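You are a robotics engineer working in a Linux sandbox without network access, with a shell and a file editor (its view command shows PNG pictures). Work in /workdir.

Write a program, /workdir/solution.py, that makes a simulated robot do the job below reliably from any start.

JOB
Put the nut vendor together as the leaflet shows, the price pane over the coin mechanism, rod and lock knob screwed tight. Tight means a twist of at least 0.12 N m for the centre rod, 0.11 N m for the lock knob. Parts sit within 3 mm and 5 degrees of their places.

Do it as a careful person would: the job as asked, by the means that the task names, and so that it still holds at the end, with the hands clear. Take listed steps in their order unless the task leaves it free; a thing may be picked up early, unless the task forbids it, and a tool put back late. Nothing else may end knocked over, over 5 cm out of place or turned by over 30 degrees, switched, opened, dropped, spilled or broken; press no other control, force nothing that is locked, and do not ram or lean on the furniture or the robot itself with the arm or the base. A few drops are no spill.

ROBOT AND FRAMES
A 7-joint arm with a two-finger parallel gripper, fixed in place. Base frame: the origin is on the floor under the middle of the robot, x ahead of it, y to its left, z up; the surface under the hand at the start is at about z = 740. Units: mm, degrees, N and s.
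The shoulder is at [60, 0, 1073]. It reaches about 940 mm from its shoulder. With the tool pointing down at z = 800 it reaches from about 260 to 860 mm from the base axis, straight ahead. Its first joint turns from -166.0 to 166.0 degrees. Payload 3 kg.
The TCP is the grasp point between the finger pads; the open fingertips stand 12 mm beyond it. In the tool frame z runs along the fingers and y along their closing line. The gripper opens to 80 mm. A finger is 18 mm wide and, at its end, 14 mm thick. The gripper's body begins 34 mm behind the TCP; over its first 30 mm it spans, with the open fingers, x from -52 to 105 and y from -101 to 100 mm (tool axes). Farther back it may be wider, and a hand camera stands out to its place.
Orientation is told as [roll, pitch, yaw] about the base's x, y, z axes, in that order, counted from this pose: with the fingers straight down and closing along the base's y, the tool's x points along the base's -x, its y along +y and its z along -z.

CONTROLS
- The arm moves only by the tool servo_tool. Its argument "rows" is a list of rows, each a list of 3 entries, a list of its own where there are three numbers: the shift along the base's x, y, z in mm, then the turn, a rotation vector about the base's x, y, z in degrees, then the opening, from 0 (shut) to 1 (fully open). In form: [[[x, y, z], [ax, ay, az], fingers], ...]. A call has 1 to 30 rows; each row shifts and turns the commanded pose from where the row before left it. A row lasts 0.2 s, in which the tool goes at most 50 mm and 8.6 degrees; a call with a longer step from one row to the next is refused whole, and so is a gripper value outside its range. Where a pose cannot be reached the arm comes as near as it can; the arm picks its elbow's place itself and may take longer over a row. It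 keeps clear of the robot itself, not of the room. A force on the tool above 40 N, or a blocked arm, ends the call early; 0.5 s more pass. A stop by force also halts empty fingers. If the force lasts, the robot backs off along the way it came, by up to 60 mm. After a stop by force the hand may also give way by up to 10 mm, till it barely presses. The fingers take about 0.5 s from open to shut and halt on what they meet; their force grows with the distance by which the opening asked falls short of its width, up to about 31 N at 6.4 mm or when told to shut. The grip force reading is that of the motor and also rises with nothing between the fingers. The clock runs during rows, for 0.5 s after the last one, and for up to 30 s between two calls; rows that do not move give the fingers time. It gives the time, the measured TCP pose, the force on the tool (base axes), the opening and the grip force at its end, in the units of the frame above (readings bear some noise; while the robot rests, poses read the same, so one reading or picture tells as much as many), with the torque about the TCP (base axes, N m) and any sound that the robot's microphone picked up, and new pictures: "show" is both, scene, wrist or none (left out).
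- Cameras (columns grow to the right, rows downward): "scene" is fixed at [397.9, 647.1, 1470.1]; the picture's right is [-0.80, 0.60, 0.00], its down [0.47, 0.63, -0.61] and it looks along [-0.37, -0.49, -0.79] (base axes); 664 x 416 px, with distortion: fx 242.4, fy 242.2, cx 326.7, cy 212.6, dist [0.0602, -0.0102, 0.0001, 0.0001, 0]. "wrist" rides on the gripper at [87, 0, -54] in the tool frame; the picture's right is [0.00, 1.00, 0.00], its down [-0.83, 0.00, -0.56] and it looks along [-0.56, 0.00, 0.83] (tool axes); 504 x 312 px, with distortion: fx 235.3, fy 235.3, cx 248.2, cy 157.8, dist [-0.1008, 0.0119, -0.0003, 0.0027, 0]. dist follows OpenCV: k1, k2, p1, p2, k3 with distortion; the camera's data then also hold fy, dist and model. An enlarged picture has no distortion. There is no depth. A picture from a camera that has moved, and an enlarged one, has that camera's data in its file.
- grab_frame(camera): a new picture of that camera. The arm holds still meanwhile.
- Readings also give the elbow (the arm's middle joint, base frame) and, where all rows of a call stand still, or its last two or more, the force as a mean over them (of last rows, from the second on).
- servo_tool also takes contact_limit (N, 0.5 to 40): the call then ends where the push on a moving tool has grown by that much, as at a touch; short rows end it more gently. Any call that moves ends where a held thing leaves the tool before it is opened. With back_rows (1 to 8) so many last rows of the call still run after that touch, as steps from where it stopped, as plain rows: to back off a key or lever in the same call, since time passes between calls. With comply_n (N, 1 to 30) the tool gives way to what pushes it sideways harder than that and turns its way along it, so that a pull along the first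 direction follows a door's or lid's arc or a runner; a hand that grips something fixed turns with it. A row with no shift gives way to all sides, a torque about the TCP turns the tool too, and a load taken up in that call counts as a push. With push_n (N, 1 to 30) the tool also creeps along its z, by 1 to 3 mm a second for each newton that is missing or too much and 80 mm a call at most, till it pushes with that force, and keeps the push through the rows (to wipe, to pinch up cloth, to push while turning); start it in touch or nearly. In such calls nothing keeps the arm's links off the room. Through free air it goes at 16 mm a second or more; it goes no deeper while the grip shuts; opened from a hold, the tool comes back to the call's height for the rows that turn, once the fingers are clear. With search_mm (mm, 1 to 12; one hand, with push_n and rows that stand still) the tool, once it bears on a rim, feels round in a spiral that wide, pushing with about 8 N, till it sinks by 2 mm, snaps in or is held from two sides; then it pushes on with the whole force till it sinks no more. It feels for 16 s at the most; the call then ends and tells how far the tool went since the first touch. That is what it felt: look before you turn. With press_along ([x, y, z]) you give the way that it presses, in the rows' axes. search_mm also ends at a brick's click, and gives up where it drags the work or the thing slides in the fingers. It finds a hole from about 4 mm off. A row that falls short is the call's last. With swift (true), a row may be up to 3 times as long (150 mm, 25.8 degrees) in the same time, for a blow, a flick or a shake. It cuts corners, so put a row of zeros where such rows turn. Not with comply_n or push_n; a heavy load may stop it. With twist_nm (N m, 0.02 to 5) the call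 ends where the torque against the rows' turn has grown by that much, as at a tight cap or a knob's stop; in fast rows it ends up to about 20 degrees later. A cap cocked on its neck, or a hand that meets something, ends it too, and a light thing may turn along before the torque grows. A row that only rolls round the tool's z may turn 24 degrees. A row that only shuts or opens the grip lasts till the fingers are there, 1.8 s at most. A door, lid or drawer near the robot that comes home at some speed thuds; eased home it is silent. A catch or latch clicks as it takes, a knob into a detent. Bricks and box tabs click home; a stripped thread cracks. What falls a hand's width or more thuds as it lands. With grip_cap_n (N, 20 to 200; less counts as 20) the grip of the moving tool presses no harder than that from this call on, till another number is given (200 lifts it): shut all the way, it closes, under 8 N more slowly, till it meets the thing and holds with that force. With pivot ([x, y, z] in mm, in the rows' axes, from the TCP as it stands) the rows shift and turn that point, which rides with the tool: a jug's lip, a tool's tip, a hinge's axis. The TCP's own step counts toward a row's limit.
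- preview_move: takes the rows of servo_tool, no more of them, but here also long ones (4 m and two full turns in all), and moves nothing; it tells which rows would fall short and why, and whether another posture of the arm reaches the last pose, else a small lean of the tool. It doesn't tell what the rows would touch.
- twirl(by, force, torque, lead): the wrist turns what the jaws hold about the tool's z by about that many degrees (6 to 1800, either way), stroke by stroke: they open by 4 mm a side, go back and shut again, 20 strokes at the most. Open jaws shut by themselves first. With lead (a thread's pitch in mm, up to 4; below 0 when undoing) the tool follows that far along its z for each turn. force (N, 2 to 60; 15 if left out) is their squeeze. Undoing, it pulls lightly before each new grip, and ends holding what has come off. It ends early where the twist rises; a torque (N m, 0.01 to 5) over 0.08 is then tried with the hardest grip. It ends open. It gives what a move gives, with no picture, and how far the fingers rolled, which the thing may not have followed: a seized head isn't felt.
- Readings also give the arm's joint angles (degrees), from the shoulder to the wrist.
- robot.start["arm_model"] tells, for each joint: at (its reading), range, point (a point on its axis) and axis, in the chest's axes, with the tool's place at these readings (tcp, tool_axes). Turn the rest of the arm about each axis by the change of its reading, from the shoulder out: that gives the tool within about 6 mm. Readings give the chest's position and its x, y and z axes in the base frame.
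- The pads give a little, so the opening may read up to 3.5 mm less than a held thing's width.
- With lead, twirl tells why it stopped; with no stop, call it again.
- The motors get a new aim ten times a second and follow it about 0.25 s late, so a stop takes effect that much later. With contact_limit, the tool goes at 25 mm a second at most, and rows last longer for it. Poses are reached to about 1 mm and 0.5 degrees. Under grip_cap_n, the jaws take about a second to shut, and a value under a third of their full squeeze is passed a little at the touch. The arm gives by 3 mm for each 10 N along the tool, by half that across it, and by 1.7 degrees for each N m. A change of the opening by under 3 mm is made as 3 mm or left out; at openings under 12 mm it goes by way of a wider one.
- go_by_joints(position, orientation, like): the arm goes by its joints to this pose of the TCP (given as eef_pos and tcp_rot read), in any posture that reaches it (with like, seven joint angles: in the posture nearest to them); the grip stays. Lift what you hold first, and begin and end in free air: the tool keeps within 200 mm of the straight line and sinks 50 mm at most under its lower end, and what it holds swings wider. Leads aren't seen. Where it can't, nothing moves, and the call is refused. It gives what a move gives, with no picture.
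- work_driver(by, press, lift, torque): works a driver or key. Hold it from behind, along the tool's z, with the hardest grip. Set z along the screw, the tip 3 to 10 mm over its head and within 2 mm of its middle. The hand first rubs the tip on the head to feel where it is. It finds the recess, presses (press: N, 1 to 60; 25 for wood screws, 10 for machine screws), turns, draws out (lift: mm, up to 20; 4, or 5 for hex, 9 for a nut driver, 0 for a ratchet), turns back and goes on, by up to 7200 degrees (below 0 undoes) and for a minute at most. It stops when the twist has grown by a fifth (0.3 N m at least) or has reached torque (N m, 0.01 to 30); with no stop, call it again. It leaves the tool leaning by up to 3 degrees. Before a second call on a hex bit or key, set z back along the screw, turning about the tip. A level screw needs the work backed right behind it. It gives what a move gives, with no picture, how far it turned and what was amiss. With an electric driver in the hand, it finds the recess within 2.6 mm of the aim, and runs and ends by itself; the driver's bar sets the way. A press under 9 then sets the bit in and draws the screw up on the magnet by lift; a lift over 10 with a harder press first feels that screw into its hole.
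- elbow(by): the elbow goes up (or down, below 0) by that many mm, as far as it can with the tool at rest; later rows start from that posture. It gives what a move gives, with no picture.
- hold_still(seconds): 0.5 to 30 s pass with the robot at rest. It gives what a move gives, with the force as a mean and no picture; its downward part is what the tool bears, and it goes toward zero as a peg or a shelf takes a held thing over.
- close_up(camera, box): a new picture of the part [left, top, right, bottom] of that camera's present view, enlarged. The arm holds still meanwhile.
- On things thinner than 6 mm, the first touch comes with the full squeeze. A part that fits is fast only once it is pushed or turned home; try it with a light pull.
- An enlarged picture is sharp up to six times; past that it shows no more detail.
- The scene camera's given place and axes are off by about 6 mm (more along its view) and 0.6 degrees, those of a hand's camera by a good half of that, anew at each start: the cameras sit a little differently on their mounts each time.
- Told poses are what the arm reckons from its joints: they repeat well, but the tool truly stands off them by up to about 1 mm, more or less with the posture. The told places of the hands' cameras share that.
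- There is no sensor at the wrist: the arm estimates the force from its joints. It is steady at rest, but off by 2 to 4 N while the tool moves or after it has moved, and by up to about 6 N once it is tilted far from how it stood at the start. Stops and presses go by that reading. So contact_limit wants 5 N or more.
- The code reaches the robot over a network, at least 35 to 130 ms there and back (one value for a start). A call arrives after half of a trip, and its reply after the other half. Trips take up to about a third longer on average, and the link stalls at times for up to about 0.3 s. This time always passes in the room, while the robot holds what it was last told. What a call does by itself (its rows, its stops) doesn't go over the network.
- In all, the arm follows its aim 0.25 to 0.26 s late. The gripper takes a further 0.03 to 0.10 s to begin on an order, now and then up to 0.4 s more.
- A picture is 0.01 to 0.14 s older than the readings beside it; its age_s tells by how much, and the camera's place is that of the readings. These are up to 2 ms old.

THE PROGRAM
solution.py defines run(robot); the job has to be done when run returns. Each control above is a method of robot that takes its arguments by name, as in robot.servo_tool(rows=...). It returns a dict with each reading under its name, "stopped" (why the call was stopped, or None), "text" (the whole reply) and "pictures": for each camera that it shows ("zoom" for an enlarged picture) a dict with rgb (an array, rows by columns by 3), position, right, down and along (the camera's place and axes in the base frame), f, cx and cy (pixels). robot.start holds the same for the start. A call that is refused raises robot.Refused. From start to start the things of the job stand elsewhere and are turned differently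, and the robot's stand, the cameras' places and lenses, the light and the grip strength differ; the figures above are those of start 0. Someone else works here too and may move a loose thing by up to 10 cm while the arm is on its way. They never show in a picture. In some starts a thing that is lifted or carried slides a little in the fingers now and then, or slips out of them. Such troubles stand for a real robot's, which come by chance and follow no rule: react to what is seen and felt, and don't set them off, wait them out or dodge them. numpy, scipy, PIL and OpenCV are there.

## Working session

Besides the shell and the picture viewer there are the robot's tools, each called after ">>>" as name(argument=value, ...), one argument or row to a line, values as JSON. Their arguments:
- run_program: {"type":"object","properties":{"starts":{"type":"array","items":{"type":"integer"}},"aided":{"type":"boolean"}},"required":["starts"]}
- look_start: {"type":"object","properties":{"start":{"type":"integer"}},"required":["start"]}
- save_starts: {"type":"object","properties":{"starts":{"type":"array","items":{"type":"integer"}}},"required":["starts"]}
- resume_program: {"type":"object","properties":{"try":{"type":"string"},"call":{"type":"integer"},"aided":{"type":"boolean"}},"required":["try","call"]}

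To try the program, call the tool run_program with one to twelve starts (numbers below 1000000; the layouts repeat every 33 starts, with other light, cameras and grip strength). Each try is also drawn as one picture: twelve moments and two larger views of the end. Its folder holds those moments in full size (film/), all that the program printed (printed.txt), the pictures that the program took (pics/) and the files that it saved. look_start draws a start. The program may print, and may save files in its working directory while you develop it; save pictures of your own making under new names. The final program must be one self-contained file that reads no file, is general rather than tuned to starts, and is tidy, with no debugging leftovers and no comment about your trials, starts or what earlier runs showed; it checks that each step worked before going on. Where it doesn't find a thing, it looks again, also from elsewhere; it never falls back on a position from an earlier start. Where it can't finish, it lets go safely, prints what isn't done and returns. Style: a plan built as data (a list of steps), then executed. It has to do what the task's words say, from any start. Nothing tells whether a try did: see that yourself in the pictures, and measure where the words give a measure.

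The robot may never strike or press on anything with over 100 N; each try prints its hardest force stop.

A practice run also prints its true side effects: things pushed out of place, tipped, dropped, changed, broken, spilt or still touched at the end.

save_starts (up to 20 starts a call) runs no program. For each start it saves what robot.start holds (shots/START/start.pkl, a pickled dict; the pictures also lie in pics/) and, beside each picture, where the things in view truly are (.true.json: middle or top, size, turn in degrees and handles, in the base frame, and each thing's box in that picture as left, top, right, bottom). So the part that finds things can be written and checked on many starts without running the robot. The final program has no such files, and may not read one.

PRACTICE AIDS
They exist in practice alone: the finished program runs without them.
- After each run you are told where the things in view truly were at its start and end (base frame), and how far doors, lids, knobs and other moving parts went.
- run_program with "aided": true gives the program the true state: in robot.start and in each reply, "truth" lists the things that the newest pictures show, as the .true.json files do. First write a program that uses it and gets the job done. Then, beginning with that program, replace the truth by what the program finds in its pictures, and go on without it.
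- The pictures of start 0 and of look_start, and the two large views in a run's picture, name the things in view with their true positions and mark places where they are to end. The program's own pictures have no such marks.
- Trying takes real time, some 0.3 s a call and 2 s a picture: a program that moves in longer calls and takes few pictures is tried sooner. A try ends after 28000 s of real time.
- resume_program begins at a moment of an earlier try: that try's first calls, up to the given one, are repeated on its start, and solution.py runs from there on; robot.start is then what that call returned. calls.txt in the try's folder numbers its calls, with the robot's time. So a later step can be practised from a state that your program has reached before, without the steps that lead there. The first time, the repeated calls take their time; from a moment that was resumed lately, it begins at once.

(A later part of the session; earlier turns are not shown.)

```bash
cd /workdir && cat dev/p6_grasp.py
```

```text
# ---------------------------------------------------------------- choosing a grasp

ANY = tuple(np.arange(7.5, 360, 15))
TILTS = (0, 8, -8, 16, -16, 22, -22, 28, -28, 31, 34, -34, 37, 40, -40, 46, 52)
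HOVER = 45.0

# at: the TCP on the part; yaws: the tool's yaws there; spare: how much wider than the part the fingers open
# skew: how far the fingers come down askew on a thin wall, which turns to them as they close
Grip = namedtuple("Grip", "at yaws width spare skew", defaults=(0,))

GRIPS = {
    MECHANISM.name: [Grip((0, -1.8, 49.3), (0, 180), 8.5, 14), Grip((0, 0, 40), (90, 270), 59.7, 14)],
    DRAWER.name: [Grip((0, 0, 66), (90, 270), 4, 16), Grip((0, 0, 46), (0, 180), 40.3, 14)],
    DECK.name: [Grip((x, y, 24.5), yaws, 23.9, 11)
                for x, y, yaws in ((53, 0, (90, 270)), (-53, 0, (90, 270)), (0, 53, (0, 180)))],
    WHEEL.name: [Grip((0, 0, 27), ANY, 22.2, 14)],
    SLEEVE.name: [Grip((0, 0, 26.5), ANY, 27, 14)],
    COVER.name: [Grip((0, -28, 17), (90, 270), 3.4, 16)],
    ROD.name: [Grip((0, 0, 80), ANY, 16, 12)],
    POST.name: [Grip((0, 0, 107), (0, 90, 180, 270), 13.8, 12)],
    PANE.name: [Grip((0, 0, 89), (0, 180), 3, 15)],
    PRICE_PANE.name: [Grip((0, 0, 89), (0, 180), 3, 15)],
    LID.name: [Grip((0, 0, 23), (0, 90, 180, 270), 39.3, 14)],
    KNOB.name: [Grip((0, 0, 15), ANY, 27, 14)],
}


def skewed(kind, offsets=(0,)):
    """Variants of a part's first grip, askew and off its middle."""
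    grip = GRIPS[kind.name][0]
    return [grip._replace(at=(x, *grip.at[1:]), spare=grip.spare + 32 * np.tan(np.radians(abs(skew))), skew=skew)
            for x in offsets for skew in (0, -22, 22, -45, 45) if x or skew]


# grips that only serve to move a part on the table
MAKESHIFTS = {
    MECHANISM.name: skewed(MECHANISM, (0, -16, 16)),
    DRAWER.name: skewed(DRAWER),
    COVER.name: [Grip((0, -28, 17), (0, 180), 21.2, 12), *skewed(COVER)],
    LID.name: [Grip((0, 0, 23), ANY, 39.3, 14)],
    KNOB.name: [Grip((0, 0, 21), ANY, 27, 14)],
}

# pick, tool: the tool's pose on the part before and after the fingers close
# turn: the part's yaw on its seat; early: how far above the seat it is let go
Grasp = namedtuple("Grasp", "cost grip pick tool turn early")


def grips_of(kind, makeshift):
    return GRIPS[kind.name] + (MAKESHIFTS.get(kind.name, []) if makeshift else [])


def grip_pose(grip, yaw, tilt):
    """The tool's pose on the part; tilted fingers reach no lower than upright ones."""
    T = tool_pose(grip.at, yaw, tilt)
    return shifted(T, (grip.at[2] - 11.5 - apply(T, [(-9, 0, 11.5), (9, 0, 11.5)])[:, 2].min()) * UP)


def release_opening(grip):
    return max(grip.width + 9, 12.5)


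def clearance(T, opening, items, pads=True):
    """The least distance from the hand at T to the shapes and the table; below 0 if they meet.

    The wrist's distance counts for less, as its place is known only roughly.
    """
    fingers, balls = finger_shape(round(opening), pads), wrist_balls(T)
    tips = apply(T, np.vstack([p.corners for p in (*PALM.prisms, *fingers.prisms)]))
    least, drops = tips[:, 2].min() - TABLE, np.array([0, 1, 2, 4, 8])
    for shape, place in items:
        back = inv(place)
        least = min(least, (shape.distance(apply(back, balls)) - WRIST - 10) / 4)
        q = apply(back, tips)
        if least > 0 and (q.min(0) < shape.high + 12).all() and (q.max(0) > shape.low - 12).all():
            walls = apply(inv(back @ T), shape.walls[shape.walls[:, 2] > q[:, 2].min() - 12])
            sunk = shape.holds(np.vstack([q - drop * UP for drop in drops])).reshape(len(drops), -1).any(1)
            least = min(least, PALM.distance(walls, 12), fingers.distance(walls, 12), *(drops[sunk] - 1))
    return least


def strain(T, rise):
    """How awkward the arm is at T and `rise` above it; infinite if it cannot get there."""
    if not (reachable(T) and reachable(shifted(T, rise * UP))):
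        return np.inf
    return max(0, stretch(T) - 670, 270 - stretch(T)) / 8 + max(0, abs(twist(T) - 45) - 110) / 12 + abs(twist(T)) / 150


def crowding(gap):
    return np.inf if gap < 0.4 else 6 / (gap + 1) if gap < 12 else 0.0


def room_to_take(kind, start, grip, tool, others):
    """The open hand's clearance from the part itself and from the others."""
    T, opening = start @ tool, grip.width + grip.spare
    return min(clearance(T, opening, [(kind.shape, start)], pads=False), clearance(T, opening, others))


def takeable(kind, start, others, spare=0):
    """Whether some grasp picks the part up, with that much room and reach to spare."""
    tools = ((grip, grip_pose(grip, yaw + grip.skew, tilt))
             for tilt in TILTS for grip in grips_of(kind, True) for yaw in grip.yaws)
    return any(strain(farther(start, 2 * spare) @ tool, HOVER) < np.inf
               and crowding(room_to_take(kind, start, grip, tool, others) - spare) < np.inf for grip, tool in tools)


def choose_grasp(kind, start, seat, entry, others, shunned=()):
    """The easiest grasp with which a part can be both taken at `start` and brought to its seat, or None."""
    options = []
    for grip in grips_of(kind, makeshift=not entry):
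        for yaw, tilt in itertools.product(grip.yaws, TILTS):
            tool = grip_pose(grip, yaw, tilt)
            taking = strain(start @ grip_pose(grip, yaw + grip.skew, tilt), HOVER) + abs(tilt) / 5 + max(0, -tilt) / 10
            taking += 4 * (grip not in GRIPS[kind.name]) + abs(grip.skew) / 10
            taking += 8 * sum(norm(turn_between(tool, old)) < 40 for old in shunned)
            for turned in np.arange(0, 360, kind.period or 15) if taking < np.inf else ():
                cost = taking + strain(seat @ pose(yaw=turned) @ tool, entry + 15)
                options.append((cost, grip, yaw, tilt, turned))

    @functools.lru_cache(maxsize=None)
    def at_pick(grip, yaw, tilt):
        return crowding(room_to_take(kind, start, grip, grip_pose(grip, yaw + grip.skew, tilt), others))

    @functools.lru_cache(maxsize=None)
    def at_seat(grip, yaw, tilt, turned):
        T = seat @ pose(yaw=turned) @ grip_pose(grip, yaw, tilt)
        cheapest = (np.inf, 0)
        for early in (0, 1, 2, 4, 7, 10):
            if early <= 0.3 * entry and 1.5 * early < cheapest[0]:
                gap = clearance(shifted(T, early * UP), release_opening(grip), others)
                cheapest = min(cheapest, (crowding(gap) + 1.5 * early, early))
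        return cheapest

    best = None
    for cost, grip, yaw, tilt, turned in sorted(options):
        if cost >= (best.cost if best else np.inf):
            break
        if at_pick(grip, yaw, tilt) < np.inf:
            same = (grip, (yaw + turned) % 360, tilt, 0) if grip.yaws is ANY else (grip, yaw, tilt, turned)
            placing, early = at_seat(*same)
            cost += at_pick(grip, yaw, tilt) + placing
            if cost < (best.cost if best else np.inf):
                pick, tool = grip_pose(grip, yaw + grip.skew, tilt), grip_pose(grip, yaw, tilt)
                best = Grasp(cost, grip, pick, tool, turned, early)
    return best
```

```bash
cd /workdir && sed -n 1,260p dev/p7_job.py
```

```text
# ---------------------------------------------------------------- the job

# onto: the part that takes it; seats: its poses on that part; entry: how far above a seat they first meet
Step = namedtuple("Step", "kind onto seats entry thread", defaults=(None,))

# depth: how far the part is screwed down from its seat; torque: the twist at which it counts as tight
# squeeze: a grip under which the pads begin to slide on the part at about one and a half times that twist
Thread = namedtuple("Thread", "depth torque squeeze")

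PLAN = [
    Step(MECHANISM, BODY, [pose(0, -62.5, 39.8)], 44.7),
    Step(DRAWER, BODY, [pose(0, 38, 11.5)], 73),
    Step(DECK, BODY, [pose(0, 0, 78.1)], 50),
    Step(WHEEL, DECK, [pose(0, 0, 10.9)], 39),
    Step(SLEEVE, WHEEL, [pose(x, y, 1.8) for x, y in POCKETS], 12),
    Step(COVER, DECK, [pose(0, 0, 35)], 15),
    Step(ROD, DECK, [pose(0, 0, 43.9)], 6, Thread(6, 0.12, 60)),
    Step(POST, DECK, [pose(x, y, 10.9) for x, y in CORNERS], 16),
    Step(PRICE_PANE, DECK, [pose(0, -54.6, 26.8)], 94),
    Step(PANE, DECK, [pose(yaw=yaw) @ pose(0, -54.6, 26.8) for yaw in (90, 180, 270)], 94),
    Step(LID, DECK, [pose(0, 0, 113.8)], 34),
    Step(KNOB, LID, [pose(0, 0, 28.3)], 7, Thread(6.8, 0.11, 20)),
]

PITCH = 1.0

# how far beside its seat a part is lined up, try after try
OFFSETS = [(0, 0), (0, 0), (0.8, 0), (-0.8, 0), (0, 0.7), (0, -0.7), (1.6, 0), (-1.6, 0)]

# the moves by which the pane rack may be slid, the slightest first
SLIDES = [pose(yaw=way) @ pose(length, yaw=turned - way)
          for length, turned in sorted(itertools.product((0, 21, 42), (0, -12, 12, -24, 24)), key=norm)
          for way in range(0, 360, 30 if length else 360)]


class Target(namedtuple("Target", "base seat entry")):
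    """A place for a part: a seat on a base, or on the table if there is no base."""

    @property
    def pose(self):
        return self.base.pose @ self.seat if self.base else self.seat

    @property
    def level(self):
        return self.seat[2, 3] + (self.base.level if self.base else 0)


class Fitter(Bench):
    """Takes the parts one by one and sets them on their seats."""

    def __init__(self, robot):
        super().__init__(robot)
        self.grasp, self.home, self.gripped = None, None, 0.0

    # ------------------------------------------------------------ taking

    def approach(self, part, target, shunned):
        """Hovers over the part with a grasp that suits the target, once the part is seen to be there."""
        sign = part.carrier if part.shape.clear else part
        for _ in range(4):
            before = upright(part.pose, part.level)
            grasp = choose_grasp(part.kind, before, target.pose, target.entry, self.others(part), shunned)
            if grasp is None:
                return None
            self.arm.opening = grasp.grip.width + grasp.grip.spare
            if not self.dip_to(shifted(before @ grasp.pick, HOVER * UP)):
                shunned.append(grasp.tool)
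                raise Trouble(f"the hand met something on the way to the {part.kind.name}")
            if not self.recheck(sign):
                self.seek(part if part.kind.colour else part.carrier)
            elif norm(part.pose[:3, 3] - before[:3, 3]) < 5:
                part.pose = part.pose if part.kind.period else part.pose @ pose(yaw=yaw_of(before) - yaw_of(part.pose))
                return grasp
        raise Trouble(f"the {part.kind.name} is not where it is expected")

    def close_on(self, part, grasp):
        """Lowers the fingers and closes them on the part; gives its pose in the hand."""
        arm = self.arm
        T = upright(part.pose, part.pose[2, 3]) @ grasp.pick
        aim = arm.corrected(T)
        over = shifted(aim, 30 * UP)
        stopped = arm.follow([*line(arm.aim, over, 8), *line(over, aim, 5)], contact_limit=8)
        if stopped and arm.error(T)[2] < -25:
            arm.move(aim, 5, contact_limit=8)
        missed = arm.error(T)
        if norm(missed) > 3:
            raise Trouble(f"the fingers do not get down to the {part.kind.name}")
        arm.fingers(0)
        if abs(arm.width + 1 - grasp.grip.width) > min(2.5, 0.6 * grasp.grip.width):
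            raise Trouble(f"the fingers did not close on the {part.kind.name}")
        return shifted(inv(grasp.tool), missed[:3] @ T[:3, :3] * (1, 0, 1))

    def take(self, part, grasp):
        """Closes the fingers on the part and lifts it."""
        arm = self.arm
        self.in_hand = self.close_on(part, grasp)
        seat = upright(part.pose @ grasp.pick @ inv(grasp.tool), part.level)
        self.home = Target(part.carrier, inv(part.carrier.pose) @ seat, 15) if part.carrier else Target(None, seat, 0)
        self.held, self.grasp, self.gripped, part.carrier = part, grasp, arm.width, None
        others = self.others(part)
        if not part.shape.clear:
            found = fit([self.picture(part.corners, 5)], part.shape, part.pose, (0.6, 0.4, 0.3, 0.5, 0.05, 1.0), others,
                        about=grasp.tool[:3, 3], axes=arm.pose[:3, :3])
            if found.share >= part.kind.enough:
                self.in_hand = inv(arm.pose) @ found.pose
        if not self.lift(25):
            self.release(self.home, 0)
            raise Trouble(f"the {part.kind.name} did not come up")

    def lift(self, height):
        """Draws the held part straight up; if it is caught, eases it back and gives False."""
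        arm, start = self.arm, self.arm.aim
        step, limit = (1.5, 9) if self.held.kind in (ROD, KNOB) else (4, 20)
        stopped = arm.shift(height * UP, step, contact_limit=limit)
        self.check_hold()
        if stopped:
            arm.move(start, 2, contact_limit=limit)
        return not stopped

    def check_hold(self):
        if self.arm.width < 0.5 * self.gripped:
            raise Trouble(f"the {self.held.kind.name} slipped out")

    def look_at_pane(self):
        """The pose of the held pane, which the camera sees edge-on, from the two ends of its nearer edge."""
        tool = self.arm.pose
        T = tool @ inv(self.grasp.tool)
        along, across, up = T[:3, 0], tool[:3, 1], T[:3, 2]
        side = np.sign(along @ tool[:3, 0]) * self.held.shape.high[0]
        rows, errors = list(np.diag([1, 0.25, 1])), [0, 0, 0]
        lean = 0.0
        for height, reach, second in ((CHAMFER, 18, 0), (self.held.shape.high[2] - CHAMFER, 10, 1.4 * CHAMFER)):
            corner = apply(T, (side, 0, height))
            view = self.picture(corner[None], reach + 4)
            end = view.strip_end(corner, across, reach, second)
            if not second:
                lean = view.strip_offset(end + np.arange(2, 12, 0.5)[:, None] * up, across)
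            normal = unit(np.cross(across, end - view.eye)) / 0.15
            rows.append([along @ normal, up @ normal, np.radians(np.cross(across, corner - tool[:3, 3]) @ normal)])
            errors.append((end - corner) @ normal)
        forward, rise, swing = np.linalg.lstsq(np.array(rows), np.array(errors), rcond=None)[0]
        return nudged(T, np.r_[forward * along + rise * up + lean * across, swing * across], tool[:3, 3])

    def look_at_part(self):
        """The pose of the held part, which may have slid down, swung or spun in the fingers."""
        part, tool = self.held, self.arm.pose
        others = self.others(part)
        view = self.picture(np.vstack([part.corners, part.corners - 8 * UP]), 3)
        options = dict(about=self.grasp.tool[:3, 3], axes=tool[:3, :3])
        fits = [fit([view], part.shape, part.pose, (0.3, 0.3, 0.3, 0.5, 0.5, 0.5), others, **options)]
        across = np.cross(tool[:3, 1], UP)
        for drops in np.arange(1, 13, 0.5).reshape(3, -1):
            swung = [nudged(part.pose, np.r_[0, 0, 0, angle * tool[:3, 1]], tool[:3, 3]) for angle in (-3, 0, 3)]
            shifts = np.array([x * across - z * UP for x in np.arange(-1.5, 1.6, 0.5) for z in drops])
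            for start in scan(view, part.shape, swung, shifts, 0.6, others):
                fits.append(fit([view], part.shape, start, (1, 0.3, 1, 1, 2, 0.5), others, **options))
        if part.kind in (WHEEL, LID):
            spun = [part.pose @ pose(yaw=yaw) for yaw in range(-16, 17, 2)]
            for start in scan(view, part.shape, spun, np.outer(np.arange(0, 7, 0.5), -UP), 0.8, others):
                fits.append(fit([view], part.shape, start, (0.5, 0.3, 1, 1, 1, 2), others, **options))
        return max(fits, key=lambda f: f.share + 0.06 * (f is fits[0])).pose

    def look_in_hand(self):
        self.check_hold()
        self.in_hand = inv(self.arm.pose) @ (self.look_at_pane() if self.held.shape.clear else self.look_at_part())

    # ------------------------------------------------------------ placing

    def mouth(self, target):
        """The pose at which the held part enters its seat; for a pane, between the tops of its posts."""
        T = shifted(target.pose, target.entry * UP)
        if not (self.held.shape.clear and target.base.kind is DECK):
            return T
        tops = []
        for side in (-1, 1):
            foot = apply(target.pose, (side * CORNERS[-1][0], 0, 0))
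            post = min(self.all(POST), key=lambda thing: norm(thing.pose[:3, 3] - foot))
            view = self.picture(post.corners[post.corners[:, 2] > post.middle[2]], 10)
            found = fit([view], post.shape, post.pose, (0.3, 0.3, 0.3, 0.6, 0.6, 2), self.others(post),
                        about=np.zeros(3))
            tops.append(apply(found.pose if found.share >= POST.enough else post.pose, (0, 0, post.shape.high[2])))
        along = tops[1] - tops[0]
        return pose(*np.mean(tops, 0)[:2], T[2, 3], np.degrees(np.arctan2(along[1], along[0])))

    def plain_behind(self, T):
        """Whether the held part's nearer edge would show against the bare table, with the tool at T."""
        eye, corners = (T @ self.camera)[:3, 3], self.held.shape.corners
        ends = apply(T @ self.in_hand, corners[apply(self.in_hand, corners)[:, 0] > 0])
        rays = (ends[:, None] + 0.06 * norm(ends - eye)[:, None, None] * SIX_WAYS).reshape(-1, 3) - eye
        ground = eye + rays * (TABLE + 1 - eye[2]) / np.minimum(rays[:, 2:], -1)
        hidden = any(shape.hides(apply(inv(place), ground), apply(inv(place), eye)).any()
                     for shape, place in self.others(self.held))
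        return not hidden and all(map(self.chart.on_table, ground))

    def lookouts(self, T, target):
        """Poses beside and above T from which the held part neither hides its base nor shows against it."""
        if self.held.shape.clear:
            outward = target.pose[:3, 1] * (-1 if target.seat[:3, 3] @ target.seat[:3, 1] < 0 else 1)
            asides = [distance * outward for distance in (45, 60, 75, 95, 120, -100, -125, 150)]
        else:
            jutting = apply(self.in_hand, self.held.shape.corners)[:, 0].max()
            asides = [min(0, 30 - jutting) * unit(T[:3, 0] * (1, 1, 0))]
        rise = max(0, self.headroom(T))
        poses = [within_reach(shifted(T, aside + max(rise, self.headroom(shifted(T, aside))) * UP)) for aside in asides]
        return sorted(poses, key=lambda place: not self.plain_behind(place))[:4]

    def confirm(self, base, span):
        if base and self.recheck(base, span) is False:
            raise Trouble(f"the {base.kind.name} is not where it is expected")

    def insert(self, target, turned, early, offset):
        """Lines the held part up just over its seat and lowers it; gives how far above the seat it stopped."""
        arm, spin = self.arm, pose(yaw=turned)
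        above = shifted(target.pose @ spin, (target.entry + 20) * UP) @ inv(self.in_hand)
        ends = []
        for lookout in self.lookouts(above, target):
            self.travel(lookout)
            self.look_in_hand()
            ends.append(apply(self.in_hand, self.held.shape.corners))
            if any(np.abs(ends[-1] - earlier).max() < 1.5 for earlier in ends[:-1]):
                break
        high = within_reach(shifted(above, (arm.aim[2, 3] - above[2, 3]) * UP))
        self.confirm(target.base, 10)
        near = arm.corrected(shifted(target.pose @ spin, (target.entry + 12) * UP) @ inv(self.in_hand))
        if arm.follow([*line(arm.aim, high, 8), *line(high, near, 8)], contact_limit=10):
            raise Trouble(f"the {self.held.kind.name} met something over its seat")
        if not self.held.shape.clear:
            self.look_in_hand()
        self.confirm(target.base, 4)
        tip, back = self.in_hand[:3, 3], inv(self.in_hand)
        mouth = shifted(self.mouth(target) @ spin, (arm.pose[:3, :2] @ offset) * (1, 1, 0))
        over, seat = shifted(mouth, 3.5 * UP) @ back, target.pose @ spin @ back
        stopped = arm.move(arm.corrected(over), 5, contact_limit=10) or arm.land(over, tip)
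        inside = shifted(arm.aim, -7 * UP)
        bottom = shifted(arm.aim, seat[:3, 3] - over[:3, 3] + (early or -2.5) * UP)
        stopped = stopped or arm.follow([*line(arm.aim, inside, 2), *line(inside, bottom, 3)], contact_limit=6.5)
        if stopped and -arm.error(seat, tip)[2] > early + 2:
            arm.move(bottom, 3, contact_limit=6.5)
        self.check_hold()
        return -arm.error(seat, tip)[2] - early

    def release(self, target, turned):
        """Lets the held part go at the target and draws the fingers up."""
        arm, part = self.arm, self.held
        arm.move(shifted(arm.aim, max(0, arm.at[2] - arm.aim[2, 3]) * UP))
        self.held, part.carrier, part.level = None, target.base, target.level
        part.pose = target.pose @ pose(yaw=turned)
        self.let_go(self.grasp.grip)

    def let_go(self, grip):
        for wider in (0, 6, 12):
            self.arm.fingers(release_opening(grip) + wider)
            if not self.arm.shift(HOVER * UP, 5, contact_limit=10):
                return
        raise Trouble("the fingers do not come clear")

    def put(self, target, turned, early):
        """Sets the held part on its seat; where it meets an edge, it is lined up anew."""
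```

```bash
cd /workdir && sed -n 260,500p dev/p7_job.py
```

```text
        """Sets the held part on its seat; where it meets an edge, it is lined up anew."""
        for offset in OFFSETS:
            if self.insert(target, turned, early, offset) < max(2.5, 0.12 * target.entry) or not self.lift(12):
                return self.release(target, turned)
        raise Trouble(f"the {self.held.kind.name} does not go in")

    def sits(self, part, target):
        """Looks whether a part sits on the target; if it is seen elsewhere near by, notes that."""
        period = part.kind.period or 1
        T = target.pose @ pose(yaw=period * round((yaw_of(part.pose) - yaw_of(target.pose)) / period))
        for turned in (0, 60):
            if turned:
                self.overlook(part.middle, turned)
            view = self.picture(np.vstack([part.corners, part.corners + 8 * UP]), 5)
            fits = [fit([view], part.shape, shifted(T, rise * UP), (1, 1, 1, 1, 1, 2), self.others(part))
                    for rise in (0, 3, 6, 10)]
            found = max(fits, key=lambda f: f.share + 0.08 * (f is fits[0]))
            off = apply(found.pose, part.shape.middle) - apply(T, part.shape.middle)
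            askew = turn_between(T, found.pose) * (1, 1, part.kind.period > 0)
            if found.share >= part.kind.enough and norm(off) < 2.6 and norm(askew) < 4:
                part.pose, part.level = upright(found.pose, T[2, 3]) if part.kind is WHEEL else T, target.level
                return True
        if found.share >= part.kind.enough:
            part.pose, part.level = found.pose, found.pose[2, 3]
        return False

    def screw(self, part, thread, target):
        """Turns a part home till the twist has twice passed what counts as tight, then till the pads slide."""
        arm, grip = self.arm, GRIPS[part.kind.name][0]
        home = target._replace(seat=shifted(target.seat, -thread.depth * UP))
        at = apply(target.pose, grip.at)
        T = tool_pose(at, bearing(at) + 100)
        arm.opening = grip.width + grip.spare
        if not self.dip_to(shifted(T, HOVER * UP)) or arm.move(arm.corrected(T), 5, contact_limit=8):
            raise Trouble(f"the fingers met something on the way to the {part.kind.name}")
        stops = 0
        for by in (1080, 1080, 540, 360, 360):
            stops = stops + 1 if arm.twirl(by, thread.squeeze, 1.4 * thread.torque, PITCH) else 0
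            if stops == 2:
                break
        arm.roll(60 - twist(arm.aim))
        arm.shift((apply(home.pose, grip.at)[2] + 2 - arm.at[2]) * UP, 2, contact_limit=8)
        arm.fingers(0, grip_cap_n=thread.squeeze)
        gripped = abs(arm.width + 1 - grip.width) < 2.5
        arm.roll(-70, 4)
        arm.fingers(grip.width + grip.spare, grip_cap_n=200)
        arm.shift(HOVER * UP, 5, contact_limit=10)
        if not (self.sits(part, home) and gripped):
            raise Trouble(f"the {part.kind.name} did not screw tight")

    # ------------------------------------------------------------ making way

    def set_aside(self, part, suits):
        """Moves a part to a free place of the table that suits; False if there is none."""
        others = self.others(part)
        for place, yaw in itertools.product(self.free_places(part)[:40], range(0, part.kind.period or 1, 180)):
            T = place @ pose(yaw=yaw)
            if suits(T) and choose_grasp(part.kind, part.pose, T, 0, others):
                return self.bring(part, Target(None, T, 0), [])
        return False

    def movable(self):
        """The parts not yet fitted that can stand on the table."""
        return [thing for thing in self.things
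                if thing.kind.name in GRIPS and not thing.shape.clear and thing.root.kind is not BODY]

    def free_without(self, part, gone, added=()):
        return takeable(part.kind, part.pose, [*self.others(part, *gone), *added])

    def clear_way(self, part):
        """Sets aside the parts that keep the hand from this one; False if that cannot be done or does not help."""
        blockers = [thing for thing in self.movable() if thing is not part]
        if not self.free_without(part, blockers):
            return False
        for thing in sorted(blockers, key=lambda thing: -norm(thing.middle - part.middle)):
            if self.free_without(part, set(blockers) - {thing}):
                blockers.remove(thing)
        return all(self.set_aside(thing, lambda T: self.free_without(part, blockers, [(thing.shape, T)]))
                   for thing in sorted(blockers, key=lambda thing: radius(thing.middle)))

    def fetch(self, part, target, crowd=None):
        """Moves a part to where it can be taken, from among the crowd, with a grasp that suits the target."""
        return not part.shape.clear and self.clear_way(part) and self.set_aside(
            part, lambda T: choose_grasp(part.kind, T, target.pose, target.entry, crowd or self.others(part)))

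    def rehearse(self, steps):
        """Goes through the steps in thought; gives each part that could not be taken, with its target and crowd."""
        stuck = []
        with self.supposing():
            for step in steps:
                for part, target in self.errands(step):
                    crowd = self.others(part)
                    if not (choose_grasp(part.kind, farther(part.pose), target.pose, target.entry, crowd)
                            if part.shape.clear else takeable(part.kind, part.pose, crowd, spare=1)):
                        stuck.append((part, Target(None, target.pose, target.entry), crowd))
                    part.pose = target.pose
        return stuck

    def better_place(self, handle, barred, steps):
        """A pose near the pane rack's first one that leaves the barred parts and all panes within reach, or None."""
        rack, grasp = handle.carrier, choose_grasp(handle.kind, handle.pose, handle.pose, 0, self.others(handle))
        for slide in SLIDES if grasp else ():
            with self.supposing():
                self.relocate(rack, rack.first @ slide)
                tool = handle.pose @ grasp.tool
                if (self.room(rack, rack.pose) > 6 and reachable(tool) and clearance(tool, 18, self.others(handle)) > 2
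                        and all(takeable(part.kind, part.pose, self.others(part, *self.movable()), spare=2)
                                for part in barred)
                        and not any(part.shape.clear for part, _, _ in self.rehearse(steps))):
                    return rack.pose
        return None

    def slide_rack(self, handle, barred, steps):
        """Slides the pane rack a little, by one of its panes, so that the barred parts can be taken."""
        rack, goal = handle.carrier, self.better_place(handle, barred, steps)
        grasp = None if goal is None else self.approach(handle, Target(None, handle.pose, 0), [])
        if grasp:
            self.close_on(handle, grasp)
            before = self.arm.pose
            self.arm.move(goal @ inv(rack.pose) @ self.arm.aim, 2.5, contact_limit=12)
            self.relocate(rack, upright(self.arm.pose @ inv(before) @ rack.pose, TABLE))
            self.let_go(grasp.grip)
            self.locate(rack)

    def look_ahead(self, steps):
        """Brings within reach, as far as that can be done now, the parts that would be out of it in their turn."""
        stuck = self.rehearse(steps)
        barred = [part for part, _, _ in stuck if part.shape.clear or not self.free_without(part, self.movable())]
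        panes = [thing for thing in self.things if thing.shape.clear and thing.root.kind is PANE_RACK]
        if barred and panes:
            handle = min(panes, key=lambda pane: radius(pane.middle))
            with contextlib.suppress(Trouble):
                self.persist(functools.partial(self.slide_rack, handle, barred, steps), Target(handle.root, pose(), 0))
            stuck = self.rehearse(steps)
        for part, target, crowd in stuck:
            with contextlib.suppress(Trouble):
                self.persist(functools.partial(self.fetch, part, target, crowd), target)

    # ------------------------------------------------------------ the steps

    def recover(self, target):
        """After a trouble: notes where a part that slipped out should have come down, and gets the hand clear."""
        arm, part = self.arm, self.held
        if part and arm.width < 0.5 * self.gripped:
            fell = Target(None, upright(arm.pose @ self.in_hand, TABLE), 0)
            place = next(place for place in (self.home, target, fell) if norm((place.pose - fell.pose)[:2, 3]) < 15)
            self.held, part.carrier, part.level, part.pose = None, place.base, place.level, place.pose
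        if not self.held:
            arm.fingers(max(arm.opening, arm.width + 10))
        arm.move(within_reach(shifted(arm.aim, HOVER * UP)), 5, contact_limit=15)

    def put_back(self):
        self.put(self.home, 0, 0)

    def bring(self, part, target, shunned):
        """Takes the part and sets it on the target; False if no one grasp serves for both."""
        grasp = self.approach(part, target, shunned)
        if grasp:
            shunned.append(grasp.tool)
            self.take(part, grasp)
            self.put(target, grasp.turn, grasp.early)
        return grasp is not None

    def seat(self, part, target, shunned):
        """Gets a part onto its seat; if need be by way of the table, and with other parts set aside first."""
        if part.carrier is target.base and self.sits(part, target):
            return
        if not self.bring(part, target, shunned):
            if not (self.fetch(part, target) and self.bring(part, target, [])):
                raise Trouble(f"there is no way to grasp the {part.kind.name}")
        if not self.sits(part, target):
            raise Trouble(f"the {part.kind.name} does not sit on its seat")

    def persist(self, action, target):
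        """Carries out an action at the target, starting afresh after each trouble."""
        trouble = None
        for _ in range(5):
            try:
                if self.held:
                    self.put_back()
                if trouble and target.base:
                    self.locate(target.base)
                return action()
            except Trouble as error:
                trouble = error
                self.recover(target)
        raise trouble

    def errands(self, step):
        """The step's parts with their targets: the farthest seat first, each with the nearest part that is left."""
        base = self.all(step.onto)[0]
        seats = sorted(step.seats, key=lambda seat: -radius((base.pose @ seat)[:3, 3]))
        parts = sorted(self.all(step.kind), key=lambda part: radius(part.middle))
        return [(part, Target(base, seat, step.entry)) for part, seat in zip(parts, seats)]

    def do(self, step, later):
        """Carries out a step, once the parts of the later steps are sure to stay within reach."""
        self.look_ahead([step, *later])
        for part, target in self.errands(step):
            self.persist(functools.partial(self.seat, part, target, []), target)
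            if step.thread:
                self.persist(functools.partial(self.screw, part, step.thread, target), target)

    def stand_clear(self):
        """Sets down what is still held and raises the hand over everything."""
        if self.held:
            with contextlib.suppress(Trouble):
                self.put_back()
        if self.held:
            with contextlib.suppress(Trouble):
                self.lay_down()
        with contextlib.suppress(Trouble):
            self.arm.shift(max(0, self.headroom(self.arm.aim) + 60) * UP, 8, contact_limit=15)

    def lay_down(self):
        """Lowers the held part onto a free place of the table till it touches, and lets it go."""
        part, arm = self.held, self.arm
        for place in [T for T in self.free_places(part) if reachable(T @ inv(self.in_hand))][:1]:
            self.travel(shifted(place, 30 * UP) @ inv(self.in_hand))
        arm.shift((TABLE - (arm.pose @ self.in_hand)[2, 3] - 3) * UP, 4, contact_limit=6.5)
        self.release(Target(None, arm.pose @ self.in_hand, 0), 0)


def run(robot):
    fitter, done = Fitter(robot), 0
    try:
        fitter.take_stock()
        for step in PLAN:
            fitter.do(step, PLAN[done + 1:])
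            done += 1
    except Trouble as trouble:
        print(f"Stopped: {trouble}.")
    fitter.stand_clear()
    if done < len(PLAN):
        print("Not done:", ", ".join(step.kind.name for step in PLAN[done:]))
    else:
        print("The nut vendor is put together; the rod and the lock knob are screwed tight.")
```

```bash
cd /workdir && cat dev/tail.py dev/t_job.py dev/t_drop.py dev/dry.py dev/off.py tmp/ed.py; ls runs | tail -30
```

```text
# ================================================================ DEV ONLY
import pickle as _pickle, sys as _sys, os as _os, time as _time
_LOG=[]; _T0=_time.time()
def _draw(view,items,others=(),text=None,scale=1):
    im=cv2.resize(np.ascontiguousarray(view.rgb[:,:,::-1]),None,fx=scale,fy=scale,interpolation=cv2.INTER_CUBIC)
    for shape,T in items:
        p,t=view.visible(shape,T,others)
        if not len(p): continue
        at,n=view.lines(T,p,t); off,st=view.edges_near(at,n,1.5)
        for a,o,s in zip(at,off,st):
            q=((a+0.5)*scale-0.5)*16
            cv2.circle(im,(int(q[0]),int(q[1])),10,(0,255,0) if abs(o)<0.9 and s>0.2 else (255,0,255),-1,cv2.LINE_AA,4)
    if text: cv2.putText(im,text,(3,14),0,0.5,(0,255,255),1)
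    return im
def _names(): return {id(v.shape):k for k,v in globals().items() if isinstance(v,Kind) and k!='PRICE_PANE'}|{id(v):'='+k for k,v in globals().items() if isinstance(v,Shape)}
def _items(items):
    n=_names(); return [(n[id(s)],T.copy()) for s,T in items if id(s) in n]
class _Robot:
    def __init__(s,r): s._r=r; s.start=r.start; s.Refused=r.Refused; s.n=0; s.npic=0; s.clock=0
    def __getattr__(s,name):
        f=getattr(s._r,name)
        def g(**k):
            s.n+=1
            try: r=f(**k)
            except s.Refused as e: log('   REFUSED',name,str(e)[:300]); raise
            s.clock=r.get('clock',s.clock)
            if name!='close_up' and 'eef_pos' in r:
                extra=[l for l in r['text'].split('\n') if ':' not in l or l.split(':')[0] not in ('clock','eef_pos','tcp_rot','force','mean force','moment','width','finger_force','joint angles','elbow','chest position','chest axes','stops so far')]
                with open('arm.txt','a') as f_: f_.write(f"{s.n} {r['clock']} {_sys._getframe(4).f_code.co_name}/{_sys._getframe(3).f_code.co_name} {name} {len(k.get('rows',()))} at{r['eef_pos']} rot{r['tcp_rot']} q{np.round(r['joint angles']).astype(int).tolist()} F{r['force']} M{r['moment']} w{r['width']} {' | '.join(extra)[:300]}\n")
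            if r.get('stopped'): log(f'   #{s.n} stop:',r['stopped'][:70])
            if name=='close_up': s.npic+=1; s.last=r['pictures']['zoom']
            return r
        return g
VERBOSE=True
_rd=Arm.read
def _read(self,reply): self.reply=reply; self.force=np.array(reply['force']); return _rd(self,reply)
Arm.read=_read
_lastview=[None]
_pic=Bench.picture
def _picture(self,*a,**k):
    v=_pic(self,*a,**k); v.n=self.robot.n; _lastview[0]=v
    with open('log.pkl','ab') as f: _pickle.dump(dict(n=v.n,pic=self.robot.last,T=self.arm.pose,w=self.arm.width,mount=self.mount,by=_sys._getframe(1).f_code.co_name),f)
    return v
Bench.picture=_picture
def _note(tag,views,shape,prior,others,r,**more):
    name=_names().get(id(shape),'?'); v=views[0]; d=r.pose[:3,3]-prior[:3,3]
    txt=f"{v.n} {tag} {name} {r.share:.2f}/{r.points}"
    log('   ',txt,'at',r.pose[:3,3].round(1),round(yaw_of(r.pose),1),'d',d.round(2),turn_between(prior,r.pose).round(1))
    _os.makedirs('dbg',exist_ok=True); cv2.imwrite(f'dbg/{v.n:04d}_{tag}_{name.strip("=")}.jpg',_draw(v,[(shape,r.pose)],others,txt),[1,92])
    with open('fits.pkl','ab') as f: _pickle.dump(dict(n=[v.n for v in views],tag=tag,name=name,prior=prior,others=_items(others),pose=r.pose,share=r.share,points=r.points,**more),f)
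_match,_fit=match,fit; _depth=[0]
def match(view,kind,rough,span,others=(),**k):
    _depth[0]+=1
    try: r=_match(view,kind,rough,span,others,**k)
    finally: _depth[0]-=1
    _note(_sys._getframe(1).f_code.co_name,[view],kind.shape,rough,others,r,span=span,k=k); return r
def fit(views,shape,prior,slack,others=(),**k):
    r=_fit(views,shape,prior,slack,others,**k)
    if not _depth[0] and _sys._getframe(1).f_code.co_name not in ('look_at_part','look_at_pane'): _note(_sys._getframe(1).f_code.co_name,views,shape,prior,others,r,slack=slack,k=k)
    return r
np.set_printoptions(suppress=True,linewidth=200)

_slip=Fitter.look_in_hand
def _look_in_hand(self,*a):
    prior=self.arm.pose@self.in_hand; _slip(self,*a); T=self.arm.pose@self.in_hand; v=_lastview[0]; o=self.others(self.held)
    p,t=v.visible(self.held.shape,T,o); sh=0
    if len(p): off,st=v.edges_near(*v.lines(T,p,t),1.5); sh=np.mean((abs(off)<0.9)&(st>0.2))
    _note('inhand',[v],self.held.shape,prior,o,Fit(T,sh,len(p)),tool=self.arm.pose)
Fitter.look_in_hand=_look_in_hand
def log(*a):
    with open('log.txt','a') as f: print(*a,file=f)
def _wrap(cls,name,show):
    f=getattr(cls,name)
    def g(self,*a,**k):
        r=f(self,*a,**k); t=show(self,a,r)
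        if t: log(f'  #{self.robot.n} {name}',t)
        return r
    setattr(cls,name,g)
_wrap(Fitter,'approach',lambda b,a,g: g and f"cost {g.cost:.1f} at{g.grip.at} tilt {np.degrees(np.arcsin(g.tool[2,0])):.0f} skew {g.grip.skew} tw {twist(a[0].pose@g.pick):.0f}>{twist(a[1].pose@pose(yaw=g.turn)@g.tool):.0f} st {stretch(a[0].pose@g.pick):.0f} early {g.early}")
_wrap(Fitter,'take',lambda b,a,r: f"width {b.gripped} F{b.arm.force}")
_wrap(Fitter,'insert',lambda b,a,r: f"{'JAM ' if r>2.5 else ''}left {r:.1f} off{a[3]} F{b.arm.force}")
_wrap(Fitter,'sits',lambda b,a,r: str(r))
_wrap(Bench,'seek',lambda b,a,r: f"SEEK {a[0].kind.name} {a[0].middle.round(0)}")
_wrap(Bench,'unwind',lambda b,a,r: str(np.round(b.arm.joints)))
_wrap(Fitter,'set_aside',lambda b,a,r: f"ASIDE {a[0].kind.name} {r} {a[0].middle.round()}")
_wrap(Fitter,'slide_rack',lambda b,a,r: f"SLIDE {(inv(a[0].root.first)@a[0].root.pose)[:2,3].round(1)} {yaw_of(inv(a[0].root.first)@a[0].root.pose):.1f}")
_wrap(Fitter,'mouth',lambda b,a,r: b.held.shape.clear and f"{(inv(a[0].pose)@r)[:2,3].round(2)} {yaw_of(inv(a[0].pose)@r):.2f}")
_wrap(Arm,'land',lambda b,a,r: str(b.error(*a[:2]).round(2)))
_wrap(Bench,'dip_to',lambda b,a,r: (b.headroom(a[0])>15 or not r) and f'{r} {b.headroom(a[0]):.0f}')
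_wrap(Arm,'twirl',lambda b,a,r: f"{r} rolled {b.reply.get('fingers rolled')} at {b.at}")
_ti=Trouble.__init__
def _tinit(self,msg): _ti(self,msg); log('TROUBLE',msg); print('TROUBLE',msg[:70])
Trouble.__init__=_tinit
_se=View.strip_end
def _strip_end(v,point,across,*a):
    e=_se(v,point,across,*a); s=(e-point)@unit(np.cross(point-v.eye,across)); im=np.ascontiguousarray(v.rgb[:,:,::-1]).copy()
    for q,c in ((point,(0,0,255)),(e,(0,255,255))):
        for y in (-3,3): cv2.circle(im,tuple(np.round(v.project(q+y*across)).astype(int).tolist()),2,c,-1)
    cv2.putText(im,f'{v.n} {s:.2f}',(3,14),0,0.5,(0,255,255),1); _os.makedirs('dbg',exist_ok=True); cv2.imwrite(f'dbg/{v.n:04d}_end.jpg',im); log('    end',v.n,round(s,2)); return e
View.strip_end=_strip_end
def _save(b,k):
    ix={id(t):i for i,t in enumerate(b.things)}; names={id(v):n for n,v in globals().items() if isinstance(v,Kind)}
    d=dict(things=[(names[id(t.kind)],t.pose,ix.get(id(t.carrier))) for t in b.things],levels=[t.level for t in b.things],firsts=[t.first for t in b.things],mount=b.mount,camera=b.camera,lens=b.lens,
           aim=b.arm.aim,opening=b.arm.opening,table=b.chart.table,n=b.robot.n,k=k)
    _pickle.dump(d,open(f'state{k}.pkl','wb'))
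def _restore(robot):
    "resume: /workdir/resume.txt holds the path of a state file"
    d=_pickle.load(open(open('/workdir/resume.txt').read().strip(),'rb'))
    r=_Robot(robot); r.n=d['n']; rep=r.hold_still(seconds=0.5)
    r.start=dict(rep,pictures=dict(wrist=d['lens'])); b=Fitter(r)
    b.things=[Thing(globals()[n],T) for n,T,_ in d['things']]
    for t,(_,_,c) in zip(b.things,d['things']): t.carrier=None if c is None else b.things[c]
    for t,z in zip(b.things,d.get('levels') or [t.pose[2,3] for t in b.things]): t.level=z
    for t,T in zip(b.things,d.get('firsts',())): t.first=T
    b.mount=d['mount']; b.camera=d['camera']; b.arm.aim=d['aim']; b.arm.opening=d['opening']
    b.chart=Chart([],d['table']); return b,d['k']
def run(robot):
    b=None
    try:
        if robot.start.get('clock',0)<0.5:
            b=Fitter(_Robot(robot)); b.take_stock(); k0=0
            log('mount',b.mount[:3,3].round(2),turn_between(np.eye(4),b.mount).round(2))
        else: b,k0=_restore(robot)
        for k in range(k0,min(len(PLAN),int(open('/workdir/last.txt').read()))):
            _save(b,k); log(f'STEP {k} {PLAN[k].kind.name} after call {b.robot.n} clock {b.robot.clock:.0f} real {_time.time()-_T0:.0f}')
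            b.do(PLAN[k],PLAN[k+1:])
        _save(b,k+1); print('END after call',b.robot.n,'real',round(_time.time()-_T0))
    except Trouble as e: print('GAVE UP at step',k if b.chart and 'k' in dir() else None,e)
    b.stand_clear()
    try:
        t=b.all(BODY)[0]
        b.travel(within_reach(b.aimed(t.middle+(0,0,60),430,0,-5))); cv2.imwrite('end.png',b.picture(np.vstack([t.corners,t.corners+(0,0,120)]),5).rgb[:,:,::-1])
    except Exception as e: print('no end view',e)
def _drop(b,part,rng,dist=None,zs=None):
    "practice only: lets go of a part on its way to the vendor"
    B=b.all(BODY)[0]; z={POST:215,ROD:200,PANE:220,PRICE_PANE:220,KNOB:250,SLEEVE:150,MECHANISM:110,COVER:150,WHEEL:150,DRAWER:110,LID:250,DECK:150}[part.kind]
    g=b.approach(part,Target(None,part.pose,1),[])
    if not g: return False
    b.take(part,g); a=b.arm
    d=B.pose[:3,3]-part.pose[:3,3]; T=shifted(part.pose,d*(1,1,0)); T[2,3]=TABLE+z
    goal=within_reach(pose(*T[:3,3],yaw_of(T)+bearing(T[:3,3])-bearing(part.pose[:3,3]))@inv(b.in_hand)); poses=b.route(goal)
    s=25+np.cumsum(norm(np.diff([a.aim[:3,3]]+[p[:3,3] for p in poses],axis=0))); dist=dist or rng.uniform(70,330)
    k=min(int(np.searchsorted(s,dist)),len(poses)-3,26); rows=a.rows(poses[:k+3])
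    for r in rows[k:]: r[2]=(g.grip.width+6)/80
    a.call(b.robot.servo_tool,rows=rows); a.aim=a.pose; a.opening=g.grip.width+6
    log('DROP',part.kind.name,'after',round(s[k]),'moved',(poses[k][:3,3]-(b.home.pose@g.tool)[:3,3]).round())
    return poses[k]@b.in_hand
def run(robot):
    b=Fitter(_Robot(robot)); b.take_stock(); rng=np.random.default_rng(int(robot.start['pictures']['wrist']['f']*1000)); _save(b,0); out=[]
    near=lambda k: sorted(b.all(k),key=lambda t:radius(t.middle))
    todo=[*near(PRICE_PANE),*near(PANE),*near(ROD),*near(POST)[:3],*near(KNOB),*near(SLEEVE)[:2],*near(MECHANISM),*near(COVER),*near(WHEEL)]
    for part in todo:
        try:
            T=_drop(b,part,rng)
            if T is False: continue
        except Trouble as e:
            if not b.held: b.recover(None); continue
            T=b.arm.pose@b.in_hand
        b.held=None; b.things.remove(part); b.arm.shift(max(0,TABLE+330-b.arm.at[2])*UP*0.5)
        rec=dict(kind=part.kind.name,at=T,home=b.home.pose,views=[],others=_items(b.others()),mount=b.mount)
        for turned in (0,70):
            b.overlook(np.r_[T[:2,3],TABLE],turned); v=b.picture(); rec['views'].append((b.robot.last,b.arm.pose,b.arm.width))
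            p=np.r_[T[:2,3],TABLE+20]+110*SIX_WAYS[[0,1,3,4]]; v=b.picture(p); rec['views'].append((b.robot.last,b.arm.pose,b.arm.width))
            if not turned: cv2.imwrite(f'drop{len(out):02d}.jpg',_draw(v,[],(),f"{part.kind.name} {(T[:3,3]-b.home.pose[:3,3]).round()}"))
        out.append(rec); _pickle.dump(out,open('drops.pkl','wb'))
# dry run of the planner: no robot, parts jump to their targets
exec(open('/workdir/dev/synth.py').read().split("if __name__")[0])
class Dry(Fitter):
    def approach(s,part,target,shunned): return choose_grasp(part.kind,part.pose,target.pose,target.entry,s.others(part),shunned)
    def bring(s,part,target,shunned):
        g=s.approach(part,target,shunned)
        if g:
            if not target.base: s.notes.append(f'aside:{part.kind.name.split()[-1]}@{s.k}/{tilt_of(g)}'+(f'/sk{g.grip.skew}' if g.grip not in GRIPS[part.kind.name] else ''))
            elif abs(tilt_of(g))>34: s.notes.append(f'{part.kind.name.split()[-1]}/{tilt_of(g)}')
            part.pose,part.carrier,part.level=target.pose@pose(yaw=g.turn),target.base,target.level
        return g is not None
    def sits(s,part,target): return True
    def screw(s,part,thread,target): part.pose=shifted(part.pose,-thread.depth*UP)
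    def persist(s,action,target): return action()
    def slide_rack(s,handle,barred,steps):
        rack=handle.carrier; goal=s.better_place(handle,barred,steps)
        if goal is not None: d=inv(rack.first)@goal; s.notes.append(f'slide@{s.k}{d[:2,3].round()}{yaw_of(d):.0f}'); s.relocate(rack,goal)
def dry(b,k0=0):
    b.__class__=Dry; b.notes=[]; t0=time.time()
    try:
        for b.k in range(k0,len(PLAN)): b.do(PLAN[b.k],PLAN[b.k+1:])
    except Trouble as e:
        b.notes.append(f'FAIL@{b.k} r{[round(radius(t.middle)) for t in b.all(PLAN[b.k].kind) if t.root.kind is not BODY]}')
    return ' '.join(b.notes)+f' [{time.time()-t0:.0f}s]'
if __name__=='__main__':
    for a in sys.argv[1:]:
        print(a,dry(synth(int(a[1:])) if a[0]=='s' else state(S[int(a)])),flush=True)
exec(open('/workdir/dev/core.py').read())
for _f in ('p6_grasp','p7_job'): exec(open(f'/workdir/dev/{_f}.py').read())
import time
def state(path):
    d=pickle.load(open(path,'rb')); b=Fitter.__new__(Fitter)
    b.things=[Thing(globals()[n],T) for n,T,_ in d['things']]
    for t,(_,_,c) in zip(b.things,d['things']): t.carrier=None if c is None else b.things[c]
    for t,z in zip(b.things,d.get('levels') or [t.pose[2,3] for t in b.things]): t.level=z
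    b.held=None; b.mount=d['mount']; b.camera=d['camera']; b.chart=Chart([],d['table']); return b
def tilt_of(g): return round(np.degrees(np.arcsin(g.tool[2,0])))
def sub(f,a,b):
    f='/workdir/dev/'+dict(g='p1_geom',v='p2_vision',parts='p3_parts',arm='p4_arm',bench='p5_bench',grasp='p6_grasp',job='p7_job').get(f,f)+'.py'
    s=open(f).read(); assert s.count(a)==1,(f,s.count(a),a); open(f,'w').write(s.replace(a,b))
def swap(f,start,end,new):
    f='/workdir/dev/'+dict(g='p1_geom',v='p2_vision',parts='p3_parts',arm='p4_arm',bench='p5_bench',grasp='p6_grasp',job='p7_job').get(f,f)+'.py'
    s=open(f).read(); assert s.count(start)==1,(f,start); a=s.index(start); b=s.index(end,a+1) if end else len(s); open(f,'w').write(s[:a]+new+s[b:])
037_start18
037_start19
037_start6
037_start7
038_start10
038_start15
038_start18
038_start39
038_start44
038_start50
039_start10
039_start33
039_start34
039_start35
039_start36
039_start37
039_start38
039_start40
039_start41
039_start43
039_start48
039_start51
040_start0
040_start12
040_start14
040_start2
040_start5
040_start6
040_start8
040_start9
```

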